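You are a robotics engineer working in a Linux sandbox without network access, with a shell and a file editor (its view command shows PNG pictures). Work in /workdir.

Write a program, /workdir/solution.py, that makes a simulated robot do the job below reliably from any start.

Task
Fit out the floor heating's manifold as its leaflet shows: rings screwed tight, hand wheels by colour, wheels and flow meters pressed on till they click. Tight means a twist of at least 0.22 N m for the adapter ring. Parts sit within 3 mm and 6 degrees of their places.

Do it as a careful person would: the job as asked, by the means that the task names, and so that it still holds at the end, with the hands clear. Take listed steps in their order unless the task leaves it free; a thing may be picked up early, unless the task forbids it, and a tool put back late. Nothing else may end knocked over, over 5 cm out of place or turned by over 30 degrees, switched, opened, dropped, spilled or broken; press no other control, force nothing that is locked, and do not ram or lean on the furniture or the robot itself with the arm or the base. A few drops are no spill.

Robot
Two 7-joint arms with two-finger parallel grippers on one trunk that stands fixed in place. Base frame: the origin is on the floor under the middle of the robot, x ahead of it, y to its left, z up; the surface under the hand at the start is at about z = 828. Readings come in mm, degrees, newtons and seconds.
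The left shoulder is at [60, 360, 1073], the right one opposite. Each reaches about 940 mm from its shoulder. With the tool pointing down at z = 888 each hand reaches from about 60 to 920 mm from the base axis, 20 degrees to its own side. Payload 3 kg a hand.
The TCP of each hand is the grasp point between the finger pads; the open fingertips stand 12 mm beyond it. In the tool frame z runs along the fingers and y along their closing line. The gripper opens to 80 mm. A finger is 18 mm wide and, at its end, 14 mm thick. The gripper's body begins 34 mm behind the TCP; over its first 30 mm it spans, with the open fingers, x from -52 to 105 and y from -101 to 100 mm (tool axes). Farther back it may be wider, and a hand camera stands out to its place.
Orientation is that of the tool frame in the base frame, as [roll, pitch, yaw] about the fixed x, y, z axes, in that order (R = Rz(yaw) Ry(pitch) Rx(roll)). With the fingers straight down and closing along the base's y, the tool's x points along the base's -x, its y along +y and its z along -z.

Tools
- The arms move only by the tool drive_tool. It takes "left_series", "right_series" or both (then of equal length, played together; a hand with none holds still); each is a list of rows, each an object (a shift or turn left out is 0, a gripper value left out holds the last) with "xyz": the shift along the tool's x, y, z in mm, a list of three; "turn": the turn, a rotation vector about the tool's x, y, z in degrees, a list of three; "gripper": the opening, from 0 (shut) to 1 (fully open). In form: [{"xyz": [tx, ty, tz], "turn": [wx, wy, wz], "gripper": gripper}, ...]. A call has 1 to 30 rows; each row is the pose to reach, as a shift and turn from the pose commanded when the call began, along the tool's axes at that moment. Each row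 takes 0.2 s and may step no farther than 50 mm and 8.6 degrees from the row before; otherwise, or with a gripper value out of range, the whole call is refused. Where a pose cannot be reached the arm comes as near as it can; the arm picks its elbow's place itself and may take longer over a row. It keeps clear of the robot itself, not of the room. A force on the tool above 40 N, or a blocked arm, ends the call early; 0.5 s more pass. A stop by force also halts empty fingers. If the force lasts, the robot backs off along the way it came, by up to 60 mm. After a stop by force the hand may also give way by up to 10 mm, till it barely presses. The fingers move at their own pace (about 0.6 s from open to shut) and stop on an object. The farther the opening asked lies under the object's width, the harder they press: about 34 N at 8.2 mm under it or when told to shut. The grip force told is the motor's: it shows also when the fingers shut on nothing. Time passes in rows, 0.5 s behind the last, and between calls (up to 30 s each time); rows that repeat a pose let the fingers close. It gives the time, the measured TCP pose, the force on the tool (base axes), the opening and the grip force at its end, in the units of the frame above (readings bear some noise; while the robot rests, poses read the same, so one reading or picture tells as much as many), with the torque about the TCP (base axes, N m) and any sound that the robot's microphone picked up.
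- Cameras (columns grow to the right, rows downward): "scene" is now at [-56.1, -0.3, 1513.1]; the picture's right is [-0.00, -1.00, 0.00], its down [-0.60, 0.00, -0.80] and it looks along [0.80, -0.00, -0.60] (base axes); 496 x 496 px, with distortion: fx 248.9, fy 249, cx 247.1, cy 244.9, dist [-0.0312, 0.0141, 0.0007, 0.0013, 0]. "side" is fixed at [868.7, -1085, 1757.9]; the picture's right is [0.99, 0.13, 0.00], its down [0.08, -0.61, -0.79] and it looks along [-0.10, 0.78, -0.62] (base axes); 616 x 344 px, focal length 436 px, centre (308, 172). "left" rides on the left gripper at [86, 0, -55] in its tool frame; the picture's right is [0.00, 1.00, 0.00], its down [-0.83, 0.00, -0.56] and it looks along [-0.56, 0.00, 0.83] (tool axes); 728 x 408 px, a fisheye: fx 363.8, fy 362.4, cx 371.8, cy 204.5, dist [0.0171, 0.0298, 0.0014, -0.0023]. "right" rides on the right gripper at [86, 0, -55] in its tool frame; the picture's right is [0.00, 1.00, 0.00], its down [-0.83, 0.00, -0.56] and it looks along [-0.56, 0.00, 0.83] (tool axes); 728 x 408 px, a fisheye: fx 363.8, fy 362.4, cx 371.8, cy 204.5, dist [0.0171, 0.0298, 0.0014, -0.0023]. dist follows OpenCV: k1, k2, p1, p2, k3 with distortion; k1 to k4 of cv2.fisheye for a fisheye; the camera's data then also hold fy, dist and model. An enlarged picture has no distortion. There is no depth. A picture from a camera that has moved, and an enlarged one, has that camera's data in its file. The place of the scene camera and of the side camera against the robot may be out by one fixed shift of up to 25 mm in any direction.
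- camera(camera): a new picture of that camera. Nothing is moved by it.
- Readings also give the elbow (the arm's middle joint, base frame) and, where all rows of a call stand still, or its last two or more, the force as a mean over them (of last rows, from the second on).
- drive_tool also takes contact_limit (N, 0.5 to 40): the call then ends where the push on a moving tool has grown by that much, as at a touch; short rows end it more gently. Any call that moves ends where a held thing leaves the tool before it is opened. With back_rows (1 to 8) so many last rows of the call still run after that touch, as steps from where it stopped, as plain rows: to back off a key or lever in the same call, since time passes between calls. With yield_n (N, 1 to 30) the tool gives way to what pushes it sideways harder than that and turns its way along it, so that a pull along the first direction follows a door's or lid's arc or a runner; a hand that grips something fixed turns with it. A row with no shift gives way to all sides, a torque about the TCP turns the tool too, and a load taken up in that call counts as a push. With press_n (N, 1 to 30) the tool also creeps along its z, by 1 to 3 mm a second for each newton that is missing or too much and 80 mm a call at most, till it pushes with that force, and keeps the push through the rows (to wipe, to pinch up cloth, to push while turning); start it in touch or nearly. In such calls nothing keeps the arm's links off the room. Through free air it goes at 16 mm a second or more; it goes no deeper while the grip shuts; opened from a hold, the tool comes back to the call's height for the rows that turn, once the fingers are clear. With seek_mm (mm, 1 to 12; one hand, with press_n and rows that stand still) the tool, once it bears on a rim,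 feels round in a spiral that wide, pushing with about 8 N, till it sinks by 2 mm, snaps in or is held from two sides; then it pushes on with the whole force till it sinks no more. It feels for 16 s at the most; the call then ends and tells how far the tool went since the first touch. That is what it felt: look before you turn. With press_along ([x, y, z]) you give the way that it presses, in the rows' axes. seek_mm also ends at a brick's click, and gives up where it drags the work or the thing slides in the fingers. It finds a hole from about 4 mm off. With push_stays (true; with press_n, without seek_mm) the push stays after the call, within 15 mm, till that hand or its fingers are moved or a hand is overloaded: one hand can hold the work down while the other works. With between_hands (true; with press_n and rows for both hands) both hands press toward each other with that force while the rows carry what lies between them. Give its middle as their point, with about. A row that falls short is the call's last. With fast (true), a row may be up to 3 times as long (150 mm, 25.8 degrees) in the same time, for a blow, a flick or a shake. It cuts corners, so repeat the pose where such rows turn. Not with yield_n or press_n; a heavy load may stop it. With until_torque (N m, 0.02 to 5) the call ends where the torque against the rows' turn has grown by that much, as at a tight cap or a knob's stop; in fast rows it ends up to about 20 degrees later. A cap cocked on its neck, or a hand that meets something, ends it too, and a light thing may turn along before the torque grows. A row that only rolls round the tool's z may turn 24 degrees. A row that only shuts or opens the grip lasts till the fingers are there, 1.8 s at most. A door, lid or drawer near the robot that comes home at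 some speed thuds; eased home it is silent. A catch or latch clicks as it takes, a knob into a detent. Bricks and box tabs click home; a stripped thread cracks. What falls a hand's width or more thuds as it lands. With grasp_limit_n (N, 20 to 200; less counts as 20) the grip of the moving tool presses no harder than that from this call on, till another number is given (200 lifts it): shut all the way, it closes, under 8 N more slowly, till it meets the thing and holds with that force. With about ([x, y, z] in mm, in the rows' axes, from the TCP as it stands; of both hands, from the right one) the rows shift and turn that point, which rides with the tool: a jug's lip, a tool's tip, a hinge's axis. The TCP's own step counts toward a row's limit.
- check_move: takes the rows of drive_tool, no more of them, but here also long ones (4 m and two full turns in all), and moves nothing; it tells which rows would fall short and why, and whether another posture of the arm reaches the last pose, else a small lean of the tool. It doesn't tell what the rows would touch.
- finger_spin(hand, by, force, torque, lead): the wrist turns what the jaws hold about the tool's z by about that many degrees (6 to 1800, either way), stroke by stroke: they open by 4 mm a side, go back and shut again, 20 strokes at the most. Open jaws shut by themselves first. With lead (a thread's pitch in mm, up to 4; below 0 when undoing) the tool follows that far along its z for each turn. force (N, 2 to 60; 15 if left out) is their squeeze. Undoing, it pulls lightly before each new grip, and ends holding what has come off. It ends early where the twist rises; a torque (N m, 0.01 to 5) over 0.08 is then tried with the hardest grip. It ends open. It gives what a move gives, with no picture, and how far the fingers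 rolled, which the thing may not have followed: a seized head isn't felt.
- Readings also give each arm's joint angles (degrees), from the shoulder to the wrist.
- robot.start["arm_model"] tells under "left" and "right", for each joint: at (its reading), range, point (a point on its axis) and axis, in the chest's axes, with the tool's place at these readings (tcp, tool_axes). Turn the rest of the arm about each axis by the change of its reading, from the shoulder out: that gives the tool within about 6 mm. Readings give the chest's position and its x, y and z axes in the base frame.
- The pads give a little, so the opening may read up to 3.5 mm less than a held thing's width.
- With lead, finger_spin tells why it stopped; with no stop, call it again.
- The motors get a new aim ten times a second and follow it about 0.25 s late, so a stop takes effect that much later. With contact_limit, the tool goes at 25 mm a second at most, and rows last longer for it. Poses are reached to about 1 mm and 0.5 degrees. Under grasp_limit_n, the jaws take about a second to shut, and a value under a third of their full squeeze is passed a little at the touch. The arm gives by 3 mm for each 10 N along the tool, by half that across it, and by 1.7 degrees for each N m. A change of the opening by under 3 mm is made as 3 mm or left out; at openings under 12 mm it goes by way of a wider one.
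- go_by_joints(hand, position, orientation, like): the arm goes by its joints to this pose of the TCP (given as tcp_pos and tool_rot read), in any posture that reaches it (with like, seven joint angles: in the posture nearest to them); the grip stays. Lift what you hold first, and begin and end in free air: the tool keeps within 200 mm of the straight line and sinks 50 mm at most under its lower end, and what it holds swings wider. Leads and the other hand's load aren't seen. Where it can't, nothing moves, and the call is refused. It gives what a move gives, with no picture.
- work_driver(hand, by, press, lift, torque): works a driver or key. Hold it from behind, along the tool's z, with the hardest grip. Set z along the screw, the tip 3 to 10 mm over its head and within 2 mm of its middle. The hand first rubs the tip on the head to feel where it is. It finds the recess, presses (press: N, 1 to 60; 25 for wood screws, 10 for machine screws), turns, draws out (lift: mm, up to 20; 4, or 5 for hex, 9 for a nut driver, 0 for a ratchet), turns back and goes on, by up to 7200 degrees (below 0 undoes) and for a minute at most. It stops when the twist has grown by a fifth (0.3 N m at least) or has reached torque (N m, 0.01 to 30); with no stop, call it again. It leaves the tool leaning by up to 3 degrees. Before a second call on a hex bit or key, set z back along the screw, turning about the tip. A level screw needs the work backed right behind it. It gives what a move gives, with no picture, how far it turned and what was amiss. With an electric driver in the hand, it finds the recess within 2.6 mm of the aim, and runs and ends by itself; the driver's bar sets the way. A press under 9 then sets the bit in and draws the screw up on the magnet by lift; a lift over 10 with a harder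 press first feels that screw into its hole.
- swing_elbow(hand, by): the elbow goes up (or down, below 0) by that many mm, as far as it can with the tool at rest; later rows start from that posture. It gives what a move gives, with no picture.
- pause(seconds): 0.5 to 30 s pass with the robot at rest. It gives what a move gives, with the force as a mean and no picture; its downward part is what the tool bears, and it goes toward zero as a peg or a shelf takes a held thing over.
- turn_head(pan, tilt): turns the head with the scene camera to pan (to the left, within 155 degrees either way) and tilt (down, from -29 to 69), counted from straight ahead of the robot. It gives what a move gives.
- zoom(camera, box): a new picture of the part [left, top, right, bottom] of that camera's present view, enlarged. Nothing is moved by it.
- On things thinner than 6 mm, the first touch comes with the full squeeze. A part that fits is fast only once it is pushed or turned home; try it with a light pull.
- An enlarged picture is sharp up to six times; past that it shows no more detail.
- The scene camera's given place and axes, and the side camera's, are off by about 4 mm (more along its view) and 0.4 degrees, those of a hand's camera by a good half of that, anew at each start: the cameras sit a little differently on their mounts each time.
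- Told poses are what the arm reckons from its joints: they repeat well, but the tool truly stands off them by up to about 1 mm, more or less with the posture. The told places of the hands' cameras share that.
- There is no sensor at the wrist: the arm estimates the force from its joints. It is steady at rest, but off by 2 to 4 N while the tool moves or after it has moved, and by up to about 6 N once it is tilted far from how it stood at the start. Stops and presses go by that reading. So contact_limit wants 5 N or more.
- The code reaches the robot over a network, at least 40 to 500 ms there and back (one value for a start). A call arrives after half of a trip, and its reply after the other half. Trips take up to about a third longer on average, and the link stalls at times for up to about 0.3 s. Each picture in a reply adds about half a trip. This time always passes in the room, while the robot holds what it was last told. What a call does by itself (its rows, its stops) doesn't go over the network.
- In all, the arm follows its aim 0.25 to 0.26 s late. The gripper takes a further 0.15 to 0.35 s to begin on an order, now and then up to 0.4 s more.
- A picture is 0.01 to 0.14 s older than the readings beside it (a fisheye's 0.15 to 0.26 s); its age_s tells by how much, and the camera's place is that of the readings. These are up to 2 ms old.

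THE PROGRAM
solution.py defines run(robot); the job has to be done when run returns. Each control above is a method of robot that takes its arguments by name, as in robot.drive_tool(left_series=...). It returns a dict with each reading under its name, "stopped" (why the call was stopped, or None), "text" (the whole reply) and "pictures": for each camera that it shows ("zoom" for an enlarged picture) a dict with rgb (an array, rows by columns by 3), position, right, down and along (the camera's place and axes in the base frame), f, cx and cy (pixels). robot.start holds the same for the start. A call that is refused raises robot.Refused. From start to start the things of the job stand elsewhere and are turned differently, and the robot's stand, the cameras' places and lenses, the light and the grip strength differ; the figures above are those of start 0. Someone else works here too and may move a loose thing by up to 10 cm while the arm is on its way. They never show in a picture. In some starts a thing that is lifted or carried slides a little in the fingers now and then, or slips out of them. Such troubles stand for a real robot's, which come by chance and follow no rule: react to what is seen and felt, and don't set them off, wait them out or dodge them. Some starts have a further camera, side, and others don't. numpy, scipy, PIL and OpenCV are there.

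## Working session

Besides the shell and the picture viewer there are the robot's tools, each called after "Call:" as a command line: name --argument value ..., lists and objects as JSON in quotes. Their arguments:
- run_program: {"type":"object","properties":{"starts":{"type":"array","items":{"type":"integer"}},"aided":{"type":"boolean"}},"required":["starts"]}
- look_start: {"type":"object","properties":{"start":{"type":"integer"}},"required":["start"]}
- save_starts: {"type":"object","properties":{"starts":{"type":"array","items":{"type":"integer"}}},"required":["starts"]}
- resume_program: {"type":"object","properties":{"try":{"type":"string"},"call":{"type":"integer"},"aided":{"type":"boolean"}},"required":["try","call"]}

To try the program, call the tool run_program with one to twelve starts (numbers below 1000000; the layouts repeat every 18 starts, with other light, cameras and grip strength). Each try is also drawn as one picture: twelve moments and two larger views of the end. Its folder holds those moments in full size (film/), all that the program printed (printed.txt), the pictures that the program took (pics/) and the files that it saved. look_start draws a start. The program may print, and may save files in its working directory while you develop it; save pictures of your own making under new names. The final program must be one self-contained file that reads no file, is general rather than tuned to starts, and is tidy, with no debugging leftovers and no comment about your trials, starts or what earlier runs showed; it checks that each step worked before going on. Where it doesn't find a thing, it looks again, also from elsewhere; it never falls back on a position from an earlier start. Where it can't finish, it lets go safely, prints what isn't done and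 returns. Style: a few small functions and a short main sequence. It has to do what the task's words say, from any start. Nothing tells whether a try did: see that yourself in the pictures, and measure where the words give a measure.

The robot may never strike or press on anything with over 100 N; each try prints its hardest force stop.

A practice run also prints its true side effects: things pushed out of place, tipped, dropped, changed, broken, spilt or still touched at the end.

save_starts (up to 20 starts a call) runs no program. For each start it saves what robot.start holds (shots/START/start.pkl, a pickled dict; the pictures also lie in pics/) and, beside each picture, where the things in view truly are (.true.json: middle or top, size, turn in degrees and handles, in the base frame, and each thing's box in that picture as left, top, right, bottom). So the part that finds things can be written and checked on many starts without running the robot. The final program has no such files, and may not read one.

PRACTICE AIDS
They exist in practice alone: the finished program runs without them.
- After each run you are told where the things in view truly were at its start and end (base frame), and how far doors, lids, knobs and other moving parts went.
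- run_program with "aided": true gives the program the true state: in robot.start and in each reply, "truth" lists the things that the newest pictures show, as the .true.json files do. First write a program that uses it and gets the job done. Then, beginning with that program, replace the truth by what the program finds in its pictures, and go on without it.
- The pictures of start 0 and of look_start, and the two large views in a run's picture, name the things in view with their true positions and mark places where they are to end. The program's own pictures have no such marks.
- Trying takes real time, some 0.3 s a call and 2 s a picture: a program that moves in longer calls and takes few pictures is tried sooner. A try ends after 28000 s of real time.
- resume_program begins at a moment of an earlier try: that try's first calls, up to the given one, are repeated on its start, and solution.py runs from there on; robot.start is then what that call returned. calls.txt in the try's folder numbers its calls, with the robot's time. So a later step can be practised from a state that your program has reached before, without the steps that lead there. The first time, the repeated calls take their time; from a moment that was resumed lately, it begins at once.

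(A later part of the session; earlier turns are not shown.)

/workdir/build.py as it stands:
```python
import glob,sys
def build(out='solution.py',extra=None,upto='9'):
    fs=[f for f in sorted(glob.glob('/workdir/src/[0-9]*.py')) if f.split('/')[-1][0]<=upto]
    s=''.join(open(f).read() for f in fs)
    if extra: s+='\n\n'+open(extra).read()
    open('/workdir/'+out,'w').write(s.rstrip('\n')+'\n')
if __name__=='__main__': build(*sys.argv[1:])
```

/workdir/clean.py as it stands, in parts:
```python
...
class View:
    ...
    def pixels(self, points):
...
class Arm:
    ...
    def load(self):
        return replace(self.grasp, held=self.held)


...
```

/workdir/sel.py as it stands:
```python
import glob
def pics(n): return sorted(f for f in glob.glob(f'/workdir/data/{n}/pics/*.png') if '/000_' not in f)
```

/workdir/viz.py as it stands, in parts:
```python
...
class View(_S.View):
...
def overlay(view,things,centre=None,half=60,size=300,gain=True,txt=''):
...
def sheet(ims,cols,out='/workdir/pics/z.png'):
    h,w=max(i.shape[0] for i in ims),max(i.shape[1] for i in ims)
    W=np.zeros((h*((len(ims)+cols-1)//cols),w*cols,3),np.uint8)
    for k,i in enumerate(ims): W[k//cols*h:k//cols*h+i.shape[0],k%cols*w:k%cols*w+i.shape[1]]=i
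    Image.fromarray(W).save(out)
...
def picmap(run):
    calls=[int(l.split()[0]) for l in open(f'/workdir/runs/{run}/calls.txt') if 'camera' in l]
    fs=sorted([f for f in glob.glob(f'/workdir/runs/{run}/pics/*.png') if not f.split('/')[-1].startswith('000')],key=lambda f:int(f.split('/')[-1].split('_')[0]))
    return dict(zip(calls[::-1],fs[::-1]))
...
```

```bash
cd /workdir && cat src/6_job.py
```

```text
# --------------------------------------------------------------------------------- the room

class Bench:
    """What is known of the things on the counter, and how the hands get about among them."""
    CLOSE, NEAR, FAR = 115.0, 135.0, 225.0  # from where a part, the manifold, a tray are looked at
    PROPPED = (62, 46, 31, 112)  # tilts of a part that leans on something

    def __init__(self, robot):
        self.left, self.right = self.arms = Arm(robot, "left"), Arm(robot, "right")
        self.fixtures, self.manifold, self.trays = [], None, {}
        self.loose = {arm: [] for arm in self.arms}
        self.supplies = {self.left: (INSERT, RING), self.right: (*WHEELS.values(), METER)}
        self.colours = ()
        self.chance = np.random.default_rng(0)  # so that a second search looks from elsewhere

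    def blocks(self):
        blocks = self.fixtures + (manifold_blocks(self.manifold) if self.manifold else [])
        blocks += sum(map(tray_blocks, self.trays.values()), [])
        return np.array(blocks + sum(map(part_blocks, sum(self.loose.values(), [])), []))

    def keeper(self, shape):
        """The arm on whose side the tray with the parts of a shape is."""
        return self.left if shape in self.supplies[self.left] else self.right

    def other(self, arm):
        return self.right if arm is self.left else self.left

    def floor_at(self, point):
        return COUNTER + Tray.FLOOR * any(tray.holds(point) for tray in self.trays.values())

    def choose(self, arm, options, purpose):
        option = cheapest(arm, options, self.blocks())
        if option is None:
            raise Trouble(f"the {arm.side} hand finds no room to {purpose}")
        arm.aim = option.pose
        return option

    def move(self, arm, goal, width=None):
        arm.bend_elbow()
        arm.follow(free_way(arm, goal, self.blocks()), width)

    def park(self, arm):
        if np.linalg.norm(arm.pose.origin - arm.park.origin) > 10:
            self.move(arm, arm.park)

    def unwind(self, arm):
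        """An upper arm that has wound itself far round leaves few ways open, so turn it back."""
        if abs(arm.joints[2] - arm.park_joints[2]) > 50:
            self.park(arm)
            arm.go_by_joints(arm.park, arm.park_joints)

    def travel(self, arm, goal, width=None):
        self.park(self.other(arm))
        self.move(arm, goal, width)

    def view(self, arm, point, distance, heading=0.0):
        pose = self.choose(arm, viewpoints(point, distance, heading), "look").pose
        self.travel(arm, pose, None if arm.held else Arm.OPEN)
        return arm.look()

    def search(self, arm, guess):
        """Find the manifold or a tray, looking from other places if need be."""
        for shift in (0 * X, 130 * Y, -130 * Y, -110 * X, 110 * X):
            view = self.view(arm, guess.origin + shift + 20 * UP, self.FAR)
            stand = find_stand(view, guess.shifted(shift), (150, 150))
            if stand.score > 1.1:
                return stand
        raise Trouble(f"the {guess.name} is nowhere to be seen")

    def view_manifold(self, arm, heading=0.0, station=None):
        """Look at the manifold from nearby, and note where it is now."""
        across = 0 if station is None else 0.6 * Manifold.ACROSS[station]
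        for farther in (0, 20, 40):
            view = self.view(arm, self.manifold.place(0, across, 70), self.NEAR + farther, heading)
            seen = refit_stand(view, self.manifold, 8)
            if seen.score > 1.0:
                self.manifold = refit_stand(view, seen, 2)
                return view
            self.manifold = self.search(arm, self.manifold)
        raise Trouble("the manifold cannot be made out")

    def view_tray(self, arm):
        for _ in range(3):
            view = self.view(arm, self.trays[arm].origin, self.FAR)
            seen = refit_stand(view, self.trays[arm], 9)
            if seen.score > 1.1:
                self.trays[arm] = seen
                return view
            self.trays[arm] = self.search(arm, self.trays[arm])
        raise Trouble(f"the {self.trays[arm].name} cannot be made out")

    def calibrate(self, arm):
        """Learn how the hand's camera sits on its mount."""
        fixes = []
        for heading in (0, 20, -20, 40, -40):
            view = self.view(arm, self.manifold.place(0, 0, 70), self.NEAR, heading)
            fix, score = camera_fix(view.picture, arm.pose, arm.width)
            if score > 1.4:
                fixes.append(fix)
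            if len(fixes) == 3:
                arm.fix = np.median(fixes, 0)
                return
        raise Trouble(f"the {arm.side} camera does not show the fingers")

    def get_bearings(self):
        self.fixtures = [block(0 * X, X, (3000, 3000), COUNTER, margin=2)]
        for arm in self.arms:
            arm.go(arm.park)
        self.manifold = self.search(self.left, Manifold(np.array([720, 0, COUNTER]), np.eye(3)))
        self.fixtures += blocks_behind(self.manifold)
        for arm, name, y in ((self.right, "white tray", -325), (self.left, "green tray", 320)):
            self.calibrate(arm)
            self.colours = collar_colours(self.view_manifold(arm), self.manifold)
            guess = Tray(self.manifold.origin + [-20, y, 0], np.eye(3), name=name)
            self.trays[arm] = self.search(arm, guess)
            self.fixtures += blocks_behind(self.trays[arm])
        view = self.view_tray(self.left)
        self.fixtures += leaflet_blocks(find_leaflet(view, self.trays[self.left]))

    def missing(self, shape):
        wanted = 1 if shape in WHEELS.values() else 4
        return wanted - sum(fitted is shape for fitted, _ in self.manifold.fitted)

    def sightings(self, arm, view, shape, centre, reach, most, odd_tilts=()):
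        """What may be loose parts in a picture, leaving out the manifold and other things."""
        def bare(point):
            if self.floor_at(point) == COUNTER:
                ray = view.eye - point
                point = point + ray * (COUNTER + shape.radius / 2 - point[2]) / ray[2]
            return gaps(np.linspace([*point, 2], [*view.eye, 2], 60), solids).min() > 0

        solids = np.array(self.fixtures + manifold_blocks(self.manifold))
        points = glimpses(view, shape, centre * FLAT + self.floor_at(centre) * UP, reach)
        cups, tilts = self.trays[arm].cups(), shape.tilts + odd_tilts
        return [recognise(view, shape, point, self.floor_at, cups, tilts)
                for point in list(filter(bare, points))[:most]]

    def note_parts(self, arm, parts, leniency, most):
        """Add the likelier of the parts to those that are known, up to so many of each shape."""
        for part in sorted(parts, key=lambda part: part.shape.doubt - part.score):
            if (part.score > leniency * part.shape.doubt
                    and len(self.known(arm, part.shape)) < most(part.shape)
                    and all(np.linalg.norm(other.middle - part.middle) > 13
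                            for other in self.loose[arm])):
                self.loose[arm].append(part)

    def known(self, arm, shape):
        return [part for part in self.loose[arm] if part.shape is shape]

    def inspect(self, arm, shape):
        """Look from nearby at those parts that lie or are not plain to see."""
        parts = self.known(arm, shape)
        for part in parts:
            if part.tilt > 30 or part.score < shape.doubt + 0.35:
                view = self.view(arm, part.middle, self.CLOSE)
                self.loose[arm].remove(part)
                seen = self.sightings(arm, view, shape, part.middle, (20, 20), 2, self.PROPPED)
                self.note_parts(arm, seen, 1, lambda _: len(parts))

    def survey(self, arm, shape):
        """The loose parts of a shape: in their tray, or else anywhere about it."""
        view, centre = self.view_tray(arm), self.trays[arm].origin
        self.loose[arm], inward = [], -np.sign(arm.chain.shoulder[1]) * Y
        seen = [part for kind in filter(self.missing, self.supplies[arm]) for part in
                self.sightings(arm, view, kind, centre, (112, 140), self.missing(kind) + 2)]
        self.note_parts(arm, seen, 0.72, self.missing)
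        self.inspect(arm, shape)
        for shift in (-50 * X, 170 * inward, -130 * inward, 80 * X, 330 * inward - 50 * X):
            if not self.known(arm, shape):
                point = centre + shift + self.chance.uniform(-40, 40, 3) * FLAT
                with suppress(Trouble):
                    view = self.view(arm, point, self.FAR - 30, self.chance.uniform(-30, 30))
                    seen = self.sightings(arm, view, shape, point, (130, 170), 4)
                    self.note_parts(arm, seen, 0.6, lambda _: 3)
                    self.inspect(arm, shape)
        return self.known(arm, shape)


# --------------------------------------------------------------------------------- the work

class Fitter(Bench):
    """Takes the parts from their trays and puts them on the manifold."""
    TOPPLING = 100.0  # let go at this tilt, a part that stood on its head settles on its side

    def grasps_for(self, arm, parts, station):
        """Grasps with which a part can also be brought to its seat, the cost of that included."""
        blocks, seatings, grasps = self.blocks(), {}, []
        for grasp in sum(map(slanted_grasps, parts), []):
            key = tuple(np.round([*grasp.held.axis * 20, *grasp.held.foot / 4]))
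            if key not in seatings:
                seat = self.manifold.seat(grasp.held.shape, station)
                seatings[key] = cheapest(arm, placements(grasp, seat), blocks)
            if seatings[key]:
                grasps.append(replace(grasp, cost=grasp.cost + seatings[key].cost))
        return grasps

    def fetch(self, arm, shape, station):
        """Pick up a part for a station; one that is awkward to take is first laid down anew."""
        keeper = self.keeper(shape)
        for bother in (10, 20, 35, TOO_DEAR):
            parts = self.survey(keeper, shape)
            if not parts:
                raise Trouble(f"no {shape.name} is to be found")
            grasp = cheapest(arm, self.grasps_for(arm, parts, station), self.blocks())
            helps = (help_ for part in parts if part.tilt > 30 or arm is not keeper
                     for help_ in (pinches(part) if part.tilt > 30 else slanted_grasps(part)))
            limit = grasp.cost - bother if grasp else TOO_DEAR
            help_ = limit > 0 and cheapest(keeper, helps, self.blocks(), limit)
            if help_:
                self.pick(keeper, help_, narrowest=8)
                self.lay_down(keeper, arm)
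            elif grasp:
                return self.pick(arm, grasp, narrowest=grasp.span - 3.7)
            else:
                break
        raise Trouble(f"no {shape.name} can be taken hold of")

    def pick(self, arm, grasp, narrowest):
        """Look at the part once more from above, grip it and lift it."""
        planned, arm.aim = grasp.held.carried_by(grasp.pose), grasp.pose
        loose, tray = (things[self.keeper(planned.shape)] for things in (self.loose, self.trays))
        part = min(loose, key=lambda part: np.linalg.norm(part.middle - planned.middle))
        screens = [other for other in loose if other is not part] + tray.cups()
        self.travel(arm, grasp.pose.shifted(HOVER * UP), Arm.OPEN)
        seen = refit_part(arm.look(), part, 4, screens)
        if seen.score < 0.8 * part.shape.doubt or np.linalg.norm(seen.foot - part.foot) > 5:
            raise Trouble(f"the {part.shape.name} is no longer where it was")
        matrix = turn(UP, bearing(seen.axis) - bearing(part.axis))
        pose = grasp.pose.moved(matrix, seen.foot - matrix @ part.foot)
        arm.come_down(pose, 45, grasp.opening)
        jammed = arm.set_jaws(0)["stopped"]
        if jammed or not narrowest < arm.width < grasp.span + 2.5:
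            arm.release(grasp.opening)
            raise Trouble(f"the fingers have not got the {part.shape.name}")
        arm.held, arm.grasp, arm.attempts_left = grasp.held, grasp, 2
        loose.remove(part)
        arm.go(pose.shifted(HOVER * UP))

    def spots(self, arm, shape, tilt):
        """Places in its tray where a part could wait for an arm, the roomiest of each heading."""
        blocks, tray, spots = self.blocks(), self.trays[self.keeper(shape)], []
        blocks = blocks[blocks[:, TOP] > COUNTER + Tray.FLOOR + 2]
        for turned in (0, 30, -30, 90, -90, 180) if tilt else (0,):
            parts = []
            for x, y in grid((-50, 50, 5), (-90, 90, 7)):
                point = tray.place(x, y, Tray.FLOOR)
                axis = turn(UP, bearing(arm.chain.shoulder - point) + turned) @ turn(Y, tilt) @ UP
                foot = point - shape.height / 2 * axis * FLAT + shape.sag(tilt) * UP
                parts.append(Part(shape, foot, axis))
            parts.sort(key=lambda part: -gaps(part_balls(part), blocks).min())
            spots += parts[:8 if tilt else 20]
        return spots

    def lay_down(self, arm, taker):
        """Put the held part where it is easy for the taker to pick up, or else where it was."""
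        arm.check_load(self.view(arm, self.trays[arm].origin, self.NEAR + 30))
        blocks, options = self.blocks(), []
        for tilt in np.minimum(arm.held.shape.tilts, self.TOPPLING):
            if abs(tilt_of(-arm.held.axis) - tilt) < STEEPEST:
                for spot in self.spots(taker, arm.held.shape, tilt):
                    later = cheapest(taker, slanted_grasps(spot), blocks, TOO_DEAR / 2)
                    dear = later.cost if later else TOO_DEAR / 2
                    options += [replace(way, cost=dear) for way in placements(arm.load, spot)]
        pose = arm.aim = (cheapest(arm, options, blocks) or arm.grasp).pose
        self.travel(arm, pose.shifted(HOVER * UP))
        arm.go(pose.shifted(15 * UP))
        arm.feel_to(pose.shifted(-2 * UP), 5)
        arm.let_go()

    def seating(self, arm, station):
        """The pose of the hand at which the held part rests on its seat."""
        seat = self.manifold.seat(arm.held.shape, station)
        rest = replace(seat, foot=seat.at(seat.shape.proud))
        return self.choose(arm, placements(arm.load, rest), f"fit the {seat.shape.name}").pose

    def check_aim(self, arm, station):
        """A last look that the part is in line with its seat; tell how far it has slid down."""
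        view, shape, before = arm.look(), arm.held.shape, arm.held
        arm.check_load(view)
        slide = before.foot - arm.held.foot
        if np.linalg.norm(np.cross(slide, before.axis)) > 2.2:
            raise Trouble(f"the {shape.name} has shifted in the fingers")
        screens = [arm.held.carried_by(arm.pose), *self.manifold.parts()[8:]]
        spigot = self.manifold.seat(SPIGOT, station)
        in_sight = len(marks_of([spigot], view.eye, screens).edges) > 30
        if shape is INSERT and in_sight and refit_part(view, spigot, 2.5, screens).score < 1:
            raise Trouble(f"there is no spigot under the {shape.name}")
        return slide @ before.axis

    def put_in(self, arm, station):
        """Look at the manifold and the held part, and lower the part into its seat."""
        shape, heading = arm.held.shape, np.clip(self.seating(arm, station).heading, -45, 45)
        arm.check_load(self.view_manifold(arm, heading, station))
        pose, arm.clicked = self.seating(arm, station), False
        self.travel(arm, pose.shifted(HOVER * UP))
        arm.come_down(pose.shifted((shape.depth + 7) * UP), HOVER - shape.depth - 7)
        arm.feel_in(pose.shifted(self.check_aim(arm, station) * UP), shape.depth / 2)

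    def confirm(self, arm, shape, station):
        """See, from one side or another, that the part last fitted is on its seat."""
        for heading in (0, 30, -30):
            view = self.view_manifold(arm, heading, station)
            *others, seat = self.manifold.parts()
            seat = replace(seat, foot=seat.at(0 if shape.clicks else shape.proud))
            if fit_part(view, seat, [1.5 * X, 1.5 * Y], screens=others).score > 0.75:
                return
        self.manifold.fitted = self.manifold.fitted[:-1]
        raise Trouble(f"the {shape.name} is not seen in its place")

    def fitter_for(self, shape, station):
        """The arm to fit a part: its keeper, unless the other reaches the seat far better."""
        arm, grasps = self.keeper(shape), slanted_grasps(self.manifold.seat(shape, station))
        own = cheapest(arm, grasps, self.blocks())
        limit = own.cost - 12 if own else TOO_DEAR
        return self.other(arm) if cheapest(self.other(arm), grasps, self.blocks(), limit) else arm

    def fit(self, shape, station):
        arm = self.fitter_for(shape, station)
        if (shape, station) not in self.manifold.fitted:
            for hand in self.arms:
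                if hand.held and (hand is not arm or not hand.attempts_left):
                    self.lay_down(hand, arm)
            if not arm.held:
                self.fetch(arm, shape, station)
            arm.attempts_left -= 1
            self.put_in(arm, station)
            if shape.clicks:
                arm.press_home()
            self.manifold.fitted += ((shape, station),)
            arm.let_go()
        self.confirm(arm, shape, station)

    def best_arm(self, options, purpose):
        """The arm that has the cheapest of its options, the nearer one being preferred."""
        def cost(arm):
            option = cheapest(arm, options(arm), self.blocks())
            if option is None:
                return np.inf
            return option.cost + np.linalg.norm(option.pose.origin - arm.chain.shoulder) / 20

        arm = min(self.arms, key=cost)
        self.choose(arm, options(arm), purpose)
        return arm

    def screw_tight(self, station):
        """Run a ring down in strokes, with a grip that slips at well over the twist wanted."""
        def grips(arm):
            return ring_grips(arm, self.manifold.seat(RING, station), self.blocks())

        arm = self.best_arm(grips, "screw the ring")
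        self.view_manifold(arm, 0, station)
        grip, tight = self.choose(arm, grips(arm), "screw the ring"), False
        self.travel(arm, grip.pose.shifted(HOVER * UP), grip.opening)
        arm.come_down(grip.pose, 25)
        for stroke in range(24):
            arm.regrip(grip.pose.heading + 45, grip.opening, 30)
            if abs(arm.width - grip.span) > 3:
                raise Trouble("the fingers have not got the ring")
            if stroke >= 13 and not tight:
                tight = arm.drive(arm.circling(42, 6), until_torque=0.3)["stopped"]
                continue
            arm.drive(arm.circling(90, 23, LEAD / 4 * (stroke < 10)), fast=True)
            if tight:
                return arm.let_go(grip.opening)
        raise Trouble("the ring does not come tight")

    def bring_near(self, home):
        """If the back row is hard to reach, draw the manifold a little nearer by its front bar."""
        if all(np.linalg.norm((spigot.foot - arm.chain.shoulder) * FLAT) < 890
               for spigot in self.manifold.parts()[:4] for arm in self.arms):
            return
        arm = self.best_arm(lambda _: hooks(self.manifold), "draw the manifold near")
        for tries_left in reversed(range(8)):
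            self.view_manifold(arm)
            back, pull = -self.manifold.axes[:, 0], 42 - np.linalg.norm(self.manifold.origin - home)
            if pull < 5 or not tries_left:
                return
            pose = self.choose(arm, hooks(self.manifold), "draw the manifold near").pose
            self.travel(arm, pose.shifted(HOVER * UP), Arm.OPEN)
            arm.come_down(pose, HOVER)
            arm.feel_to(pose.shifted((pull + 15) * back + 10 * UP), 30)
            arm.shift(-12 * back)
            drawn = max(pose.origin[0] - arm.pose.origin[0], 0)
            self.manifold = self.manifold.shifted(drawn * back)
            arm.go(arm.pose.shifted(HOVER * UP))

    def persist(self, step, *arguments):
        """Do a step; after a mishap get the hands clear and try it again."""
        for tries_left in reversed(range(9)):
            try:
                return step(*arguments)
            except Trouble as trouble:
                print(f"Mishap: {trouble}.")
                for arm in self.arms:
                    with suppress(Trouble):
                        arm.get_clear()
                        self.unwind(arm)
                if not tries_left:
                    raise

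    def steps(self):
        """The leaflet's steps in their order: a name, a method and its arguments."""
        def fitting(shape, station):
            return f"{shape.name} at station {station + 1}", self.fit, shape, station

        return [*(fitting(shape, k) for shape in (INSERT, RING) for k in (3, 2, 1, 0)),
                *((f"tightening at station {k + 1}", self.screw_tight, k) for k in range(4)),
                *(fitting(WHEELS[colour], k) for k, colour in enumerate(self.colours)),
                *(fitting(METER, k) for k in range(4))]

    def clear_away(self):
        """Lay down whatever is still held, and take the hands away."""
        for arm in self.arms:
            with suppress(Trouble):
                if arm.held:
                    self.persist(self.lay_down, arm, arm)
            with suppress(Trouble):
                self.park(arm)


def run(robot):
    job, todo = Fitter(robot), [("the whole job",)]
    try:
        job.persist(job.get_bearings)
        todo = job.steps()
        with suppress(Trouble):
            job.persist(job.bring_near, job.manifold.origin)
        while todo:
            job.persist(*todo[0][1:])
            todo.pop(0)
    except Trouble as trouble:
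        print(f"Stopped, because {trouble}. Not done: {', '.join(step[0] for step in todo)}.")
    job.clear_away()
```

```bash
cd /workdir && cat src/4_arm.py
```

```text
# --------------------------------------------------------------------------------- the arms

class Chain:
    """An arm's joints, to foresee what it reaches and where its wrist will be."""

    def __init__(self, start, side):
        model = start["arm_model"][side]
        chest = Pose(np.array(start["chest position"]), np.array(start["chest axes"]).T)
        self.rest = np.array(model["at"])
        self.points = np.array([chest.place(*point) for point in model["point"]])
        self.axes = unit(np.array(model["axis"]) @ chest.axes.T)
        orientation = Rotation.from_matrix(chest.axes @ np.array(model["tool_axes"]).T)
        self.tool = Pose(chest.place(*model["tcp"]), orientation.as_matrix())
        self.low, self.high = np.array(model["range"]).T + [[6], [-6]]
        self.low[3] = 39  # the elbow is never stretched out
        self.shoulder = self.points[1]

    def posture(self, joints):
        """The tool's pose, and a point and the direction of each joint's axis."""
        matrix, shift, points, axes = np.eye(3), np.zeros(3), [], []
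        for point, axis, angle in zip(self.points, self.axes, joints - self.rest):
            points.append(matrix @ point + shift)
            axes.append(matrix @ axis)
            matrix = matrix @ turn(axis, angle)
            shift = points[-1] - matrix @ point
        return self.tool.moved(matrix, shift), np.array(points), np.array(axes)

    def solve(self, goal, joints):
        """Joint angles near the given ones that put the tool at a pose, or None."""
        def step_for(jacobian, error):
            return jacobian.T @ np.linalg.solve(jacobian @ jacobian.T + 1e-3 * np.eye(6), error)

        for _ in range(25):
            tool, points, axes = self.posture(joints)
            error = np.r_[(goal.origin - tool.origin) / 300,
                          np.radians(rotation_vector(goal.axes @ tool.axes.T))]
            if np.linalg.norm(error) < 3e-3:
                return joints
            error *= min(1, 0.4 / np.linalg.norm(error))
            jacobian = np.vstack([np.cross(axes, tool.origin - points).T / 300, axes.T])
            step = step_for(jacobian, error)
            jacobian[:, np.where(step < 0, joints <= self.low, joints >= self.high)] = 0
            joints = np.clip(joints + np.degrees(step_for(jacobian, error)), self.low, self.high)
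        return None

    def track(self, poses, joints):
        """The joint angles at each of a row of poses, or None if one is out of reach."""
        track = []
        for pose in poses:
            joints = self.solve(pose, joints)
            if joints is None:
                return None
            track.append(joints)
        return track

    def leg(self, start, goal, joints, stride=1):
        """Poses and joint angles from start to goal, rolling whichever way the wrist allows."""
        for long_way in (False, True):
            poses = between(start, goal, 40 * stride, 7.5 * stride, long_way)
            track = self.track(poses, joints)
            if track:
                return poses, track
        return None

    def wrist(self, joints):
        """Balls (x, y, z, radius) that cover the wrist and the forearm."""
        _, points, axes = self.posture(joints)
        back = unit(points[3] - points[4])
        centres = [points[4], points[4] + 70 * axes[5], points[4] + 70 * axes[5] + 90 * back,
                   points[4] + 200 * back]
        return np.column_stack([centres, [66, 66, 60, 72]])


def between(start, goal, step, angle, long_way=False):
    """Poses along the straight way from start to goal; the hand may roll the long way round."""
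    tip = swing(UP, start.axes.T @ goal.axes[:, 2])
    roll = rotation_vector(rotation(-tip) @ start.axes.T @ goal.axes)[2]
    roll -= np.copysign(360, roll) * long_way
    shift = goal.origin - start.origin
    count = 1 + int(max(np.linalg.norm(shift) / step, (np.linalg.norm(tip) + abs(roll)) / angle))
    return [Pose(start.origin + t * shift, start.axes @ rotation(t * tip) @ turn(UP, t * roll))
            for t in np.arange(1, count + 1) / count]


class Arm:
    """One arm with its gripper and camera. What it holds is kept in the tool's frame."""
    OPEN, HOLD = 80.0, 34.0

    def __init__(self, robot, side):
        self.robot, self.side, self.chain = robot, side, Chain(robot.start, side)
        self.fix, self.held, self.grasp, self.clicked = np.zeros(3), None, None, False
        self.attempts_left = 0  # before the held part is better laid down and taken anew
        self.aim, self.misses = None, []  # the pose last chosen, and those that led to trouble
        self.note(robot.start)
        outward = np.sign(self.chain.shoulder[1])
        self.park = Pose(np.array([430, 420 * outward, 1130.0]), tool_axes(0))
        self.park_joints = self.chain.leg(self.chain.tool, self.park, self.chain.rest)[1][-1]

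    def note(self, reply):
        def reading(name):
            return np.array(reply[f"{self.side}_{name}"], float)

        axes = Rotation.from_euler("xyz", reading("tool_rot"), degrees=True).as_matrix()
        self.pose, self.joints = Pose(reading("tcp_pos"), axes), reading("joint angles")
        self.force, self.width = reading("force"), float(reading("width"))
        self.gripping = reading("grip_force") > 8
        self.clicked |= "snap" in reply["text"]
        if self.held and self.width < 5:
            name, self.held = self.held.shape.name, None
            raise Trouble(f"the {name} has slipped out of the fingers")
        return reply

    def call(self, control, **arguments):
        try:
            return self.note(control(**arguments))
        except self.robot.Refused as refusal:
            raise Trouble(f"the robot refused a move: {refusal}") from None

    def drive(self, rows, **options):
        return self.call(self.robot.drive_tool, **{self.side + "_series": rows}, **options)

    def rows(self, poses, width=None):
        grip = {} if width is None else {"gripper": min(width / self.OPEN, 1)}
        return [{"xyz": self.pose.local(pose.origin).tolist(), **grip,
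                 "turn": rotation_vector(self.pose.axes.T @ pose.axes).tolist()} for pose in poses]

    def follow(self, poses, width=None):
        """Go through the poses in free air, and come to rest at the last."""
        poses = [*poses, poses[-1]]
        for first in range(0, len(poses), 20):
            piece = poses[first:first + 20]
            stopped = self.drive(self.rows(piece, width))["stopped"]
            if stopped or np.linalg.norm(self.pose.origin - piece[-1].origin) > 10:
                raise Trouble(f"the {self.side} hand did not get there: {stopped}")

    def go(self, goal, width=None):
        self.follow(between(self.pose, goal, 40, 7.5), width)

    def go_exactly(self, goal, width=None):
        for _ in range(3):
            self.go(goal, width)
            if np.linalg.norm(self.pose.origin - goal.origin) < 0.4:
                break

    def go_by_joints(self, goal, like):
        angles = Rotation.from_matrix(goal.axes).as_euler("xyz", degrees=True)
        self.call(self.robot.go_by_joints, hand=self.side, position=goal.origin.tolist(),
                  orientation=angles.tolist(), like=like.tolist())

    def bend_elbow(self):
        """A straight elbow might fold the wrong way, so bend it by its joints."""
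        if self.joints[3] < self.chain.low[3] - 5:
            inward = unit((self.chain.shoulder - self.pose.origin) * FLAT)
            goal = self.pose.shifted(40 * inward + 20 * UP)
            like = self.chain.solve(goal, np.clip(self.joints, self.chain.low, self.chain.high))
            if like is not None:
                self.go_by_joints(goal, like)

    def feel_to(self, goal, limit=6):
        """Go slowly; tell whether something was touched on the way."""
        rows = self.rows(between(self.pose, goal, 10, 7.5)[:30])
        return bool(self.drive(rows, contact_limit=limit)["stopped"])

    def come_down(self, goal, height, width=None):
        """Lower the open fingers to a pose, the last stretch of the way by feel."""
        self.go_exactly(goal.shifted(height * UP), width)
        if self.feel_to(goal):
            raise Trouble(f"something is in the way of the {self.side} fingers")
        self.go_exactly(goal)

    def feel_in(self, goal, leeway):
        """Lower the held part till it bears, feeling for the opening if it meets the rim."""
        def short():
            return self.pose.origin[2] - goal.origin[2] > leeway

        touched = self.feel_to(goal.shifted(-7 * UP))
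        for seeking in ({}, {"seek_mm": 4}):
            if touched and short():
                self.drive([{"xyz": [0, 0, 0]}] * 5, press_n=10, **seeking,
                           press_along=(-self.pose.axes[2]).tolist())
        if not touched or short():
            raise Trouble(f"the {self.held.shape.name} does not find its seat")

    def press_home(self):
        """Push the held part down, harder and harder, till it clicks; then ease off."""
        aim = self.pose.origin[2]
        while not self.clicked and self.pose.origin[2] - aim < 32:
            if self.shift(-2.5 * UP)["stopped"]:
                aim = self.pose.origin[2]
                break
            aim -= 2.5
        self.shift((self.pose.origin[2] - aim) * UP)
        if not self.clicked:
            raise Trouble(f"the {self.held.shape.name} does not click")

    def let_go(self, width=None):
        self.shift(0.5 * UP)
        self.release(width or self.grasp.opening)
        self.go(self.pose.shifted(HOVER * UP))

    def get_clear(self):
        """After a mishap: note where it was, and lift the hand from whatever it is at."""
        if self.aim:
            self.misses.append(self.aim)
        self.aim = None
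        if self.gripping and not self.held and self.width > 5:
            self.set_jaws(self.width + 10)
        if self.pose.origin[2] < 985:
            self.go(self.pose.shifted(min(HOVER, 990 - self.pose.origin[2]) * UP))

    def shift(self, shift):
        """Move the aim of the hand, which under a load is not where the hand is."""
        return self.drive(self.rows(between(self.pose, self.pose.shifted(shift), 4, 7.5)))

    def circling(self, degrees, step, sink=0.0):
        """Rows that turn the hand clockwise about the upright through its TCP, and lower it."""
        down, shares = -self.pose.axes[2], np.linspace(0, 1, int(abs(degrees) / step) + 2)[1:]
        return [{"xyz": (t * sink * down).tolist(), "turn": (t * degrees * down).tolist()}
                for t in (*shares, 1)]

    def regrip(self, heading, width, force):
        """Open the jaws, turn the hand to a heading and shut them again."""
        rows = self.circling(self.pose.heading - heading, 23)
        self.drive([{"gripper": width / self.OPEN}, *rows, {**rows[-1], "gripper": 0}],
                   grasp_limit_n=force, fast=True)

    def set_jaws(self, width, force=HOLD):
        return self.drive([{"gripper": min(width / self.OPEN, 1)}] * 2, grasp_limit_n=force)

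    def release(self, width):
        self.held = None
        self.set_jaws(width)

    def look(self):
        view = View(self.robot.camera(camera=self.side)["pictures"][self.side], self.fix)
        for sign, outline_ in itertools.product((-1, 1), (PAD, FINGER)):
            view.hide(np.array([self.pose.place(x, sign * (self.width / 2 + y), z)
                                for x in (-9.5, 9.5) for y, z in outline_]))
        return view

    def check_load(self, view):
        """See how the part sits in the fingers."""
        taken = self.grasp.held.carried_by(self.pose)
        self.held = refit_held(view, taken, self.pose.axes[:, 1]).seen_from(self.pose)

    @property
    def load(self):
        return replace(self.grasp, held=self.held)
```

```bash
cd /workdir && cat > t73.py <<'EOF'
from viz import *
run='048_start231'
m=picmap(run)
P=np.array([731,72,840.])
ims=[]
for c in sorted(m):
    if c<85: continue
    v=View(load(m[c]))
    u=v.pixels(P)
    d=np.linalg.norm(P-v.eye)
    if 20<u[0]<708 and 20<u[1]<388 and d<400:
        ims.append(overlay(v,[],P,50,200,txt=f'{c} d{d:.0f}\n{(v.eye-P).round()}'))
print(len(ims))
sheet(ims[:56],8)
EOF
python3 t73.py; sed -n 75,135p runs/048_start231/calls.txt | tr '\n' ';'
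```

```text
100
75 132.4 s drive_tool;76 133.6 s drive_tool;77 134.8 s drive_tool;78 136.1 s drive_tool;79 138.4 s drive_tool;80 139.7 s drive_tool;81 140.9 s drive_tool;82 142.2 s drive_tool;83 142.5 s camera;84 145.1 s drive_tool;85 146.2 s drive_tool;86 147.8 s drive_tool;87 149.3 s drive_tool;88 152.4 s drive_tool;89 152.7 s camera;90 156.5 s drive_tool;91 156.9 s camera;92 160.9 s drive_tool;93 161.3 s camera;94 163.3 s drive_tool;95 164.6 s drive_tool;96 165.8 s drive_tool;97 168.5 s drive_tool;98 169.7 s drive_tool;99 171.1 s drive_tool;100 172.4 s drive_tool;101 174.0 s drive_tool;102 175.5 s drive_tool;103 177.3 s drive_tool;104 180.5 s drive_tool;105 180.8 s camera;106 183.8 s drive_tool;107 184.2 s camera;108 187.8 s drive_tool;109 188.1 s camera;110 190.1 s drive_tool;111 191.4 s drive_tool;112 192.7 s drive_tool;113 195.3 s drive_tool;114 196.6 s drive_tool;115 198.0 s drive_tool;116 199.4 s drive_tool;117 202.9 s drive_tool;118 203.3 s camera;119 205.7 s drive_tool;120 206.9 s drive_tool;121 208.2 s drive_tool;122 209.5 s drive_tool;123 211.9 s drive_tool;124 213.2 s drive_tool;125 214.4 s drive_tool;126 215.7 s drive_tool;127 216.0 s camera;128 218.6 s drive_tool;129 219.7 s drive_tool;130 221.4 s drive_tool;131 222.8 s drive_tool;132 225.7 s drive_tool;133 226.1 s camera;134 229.7 s drive_tool;135 230.0 s camera;
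```

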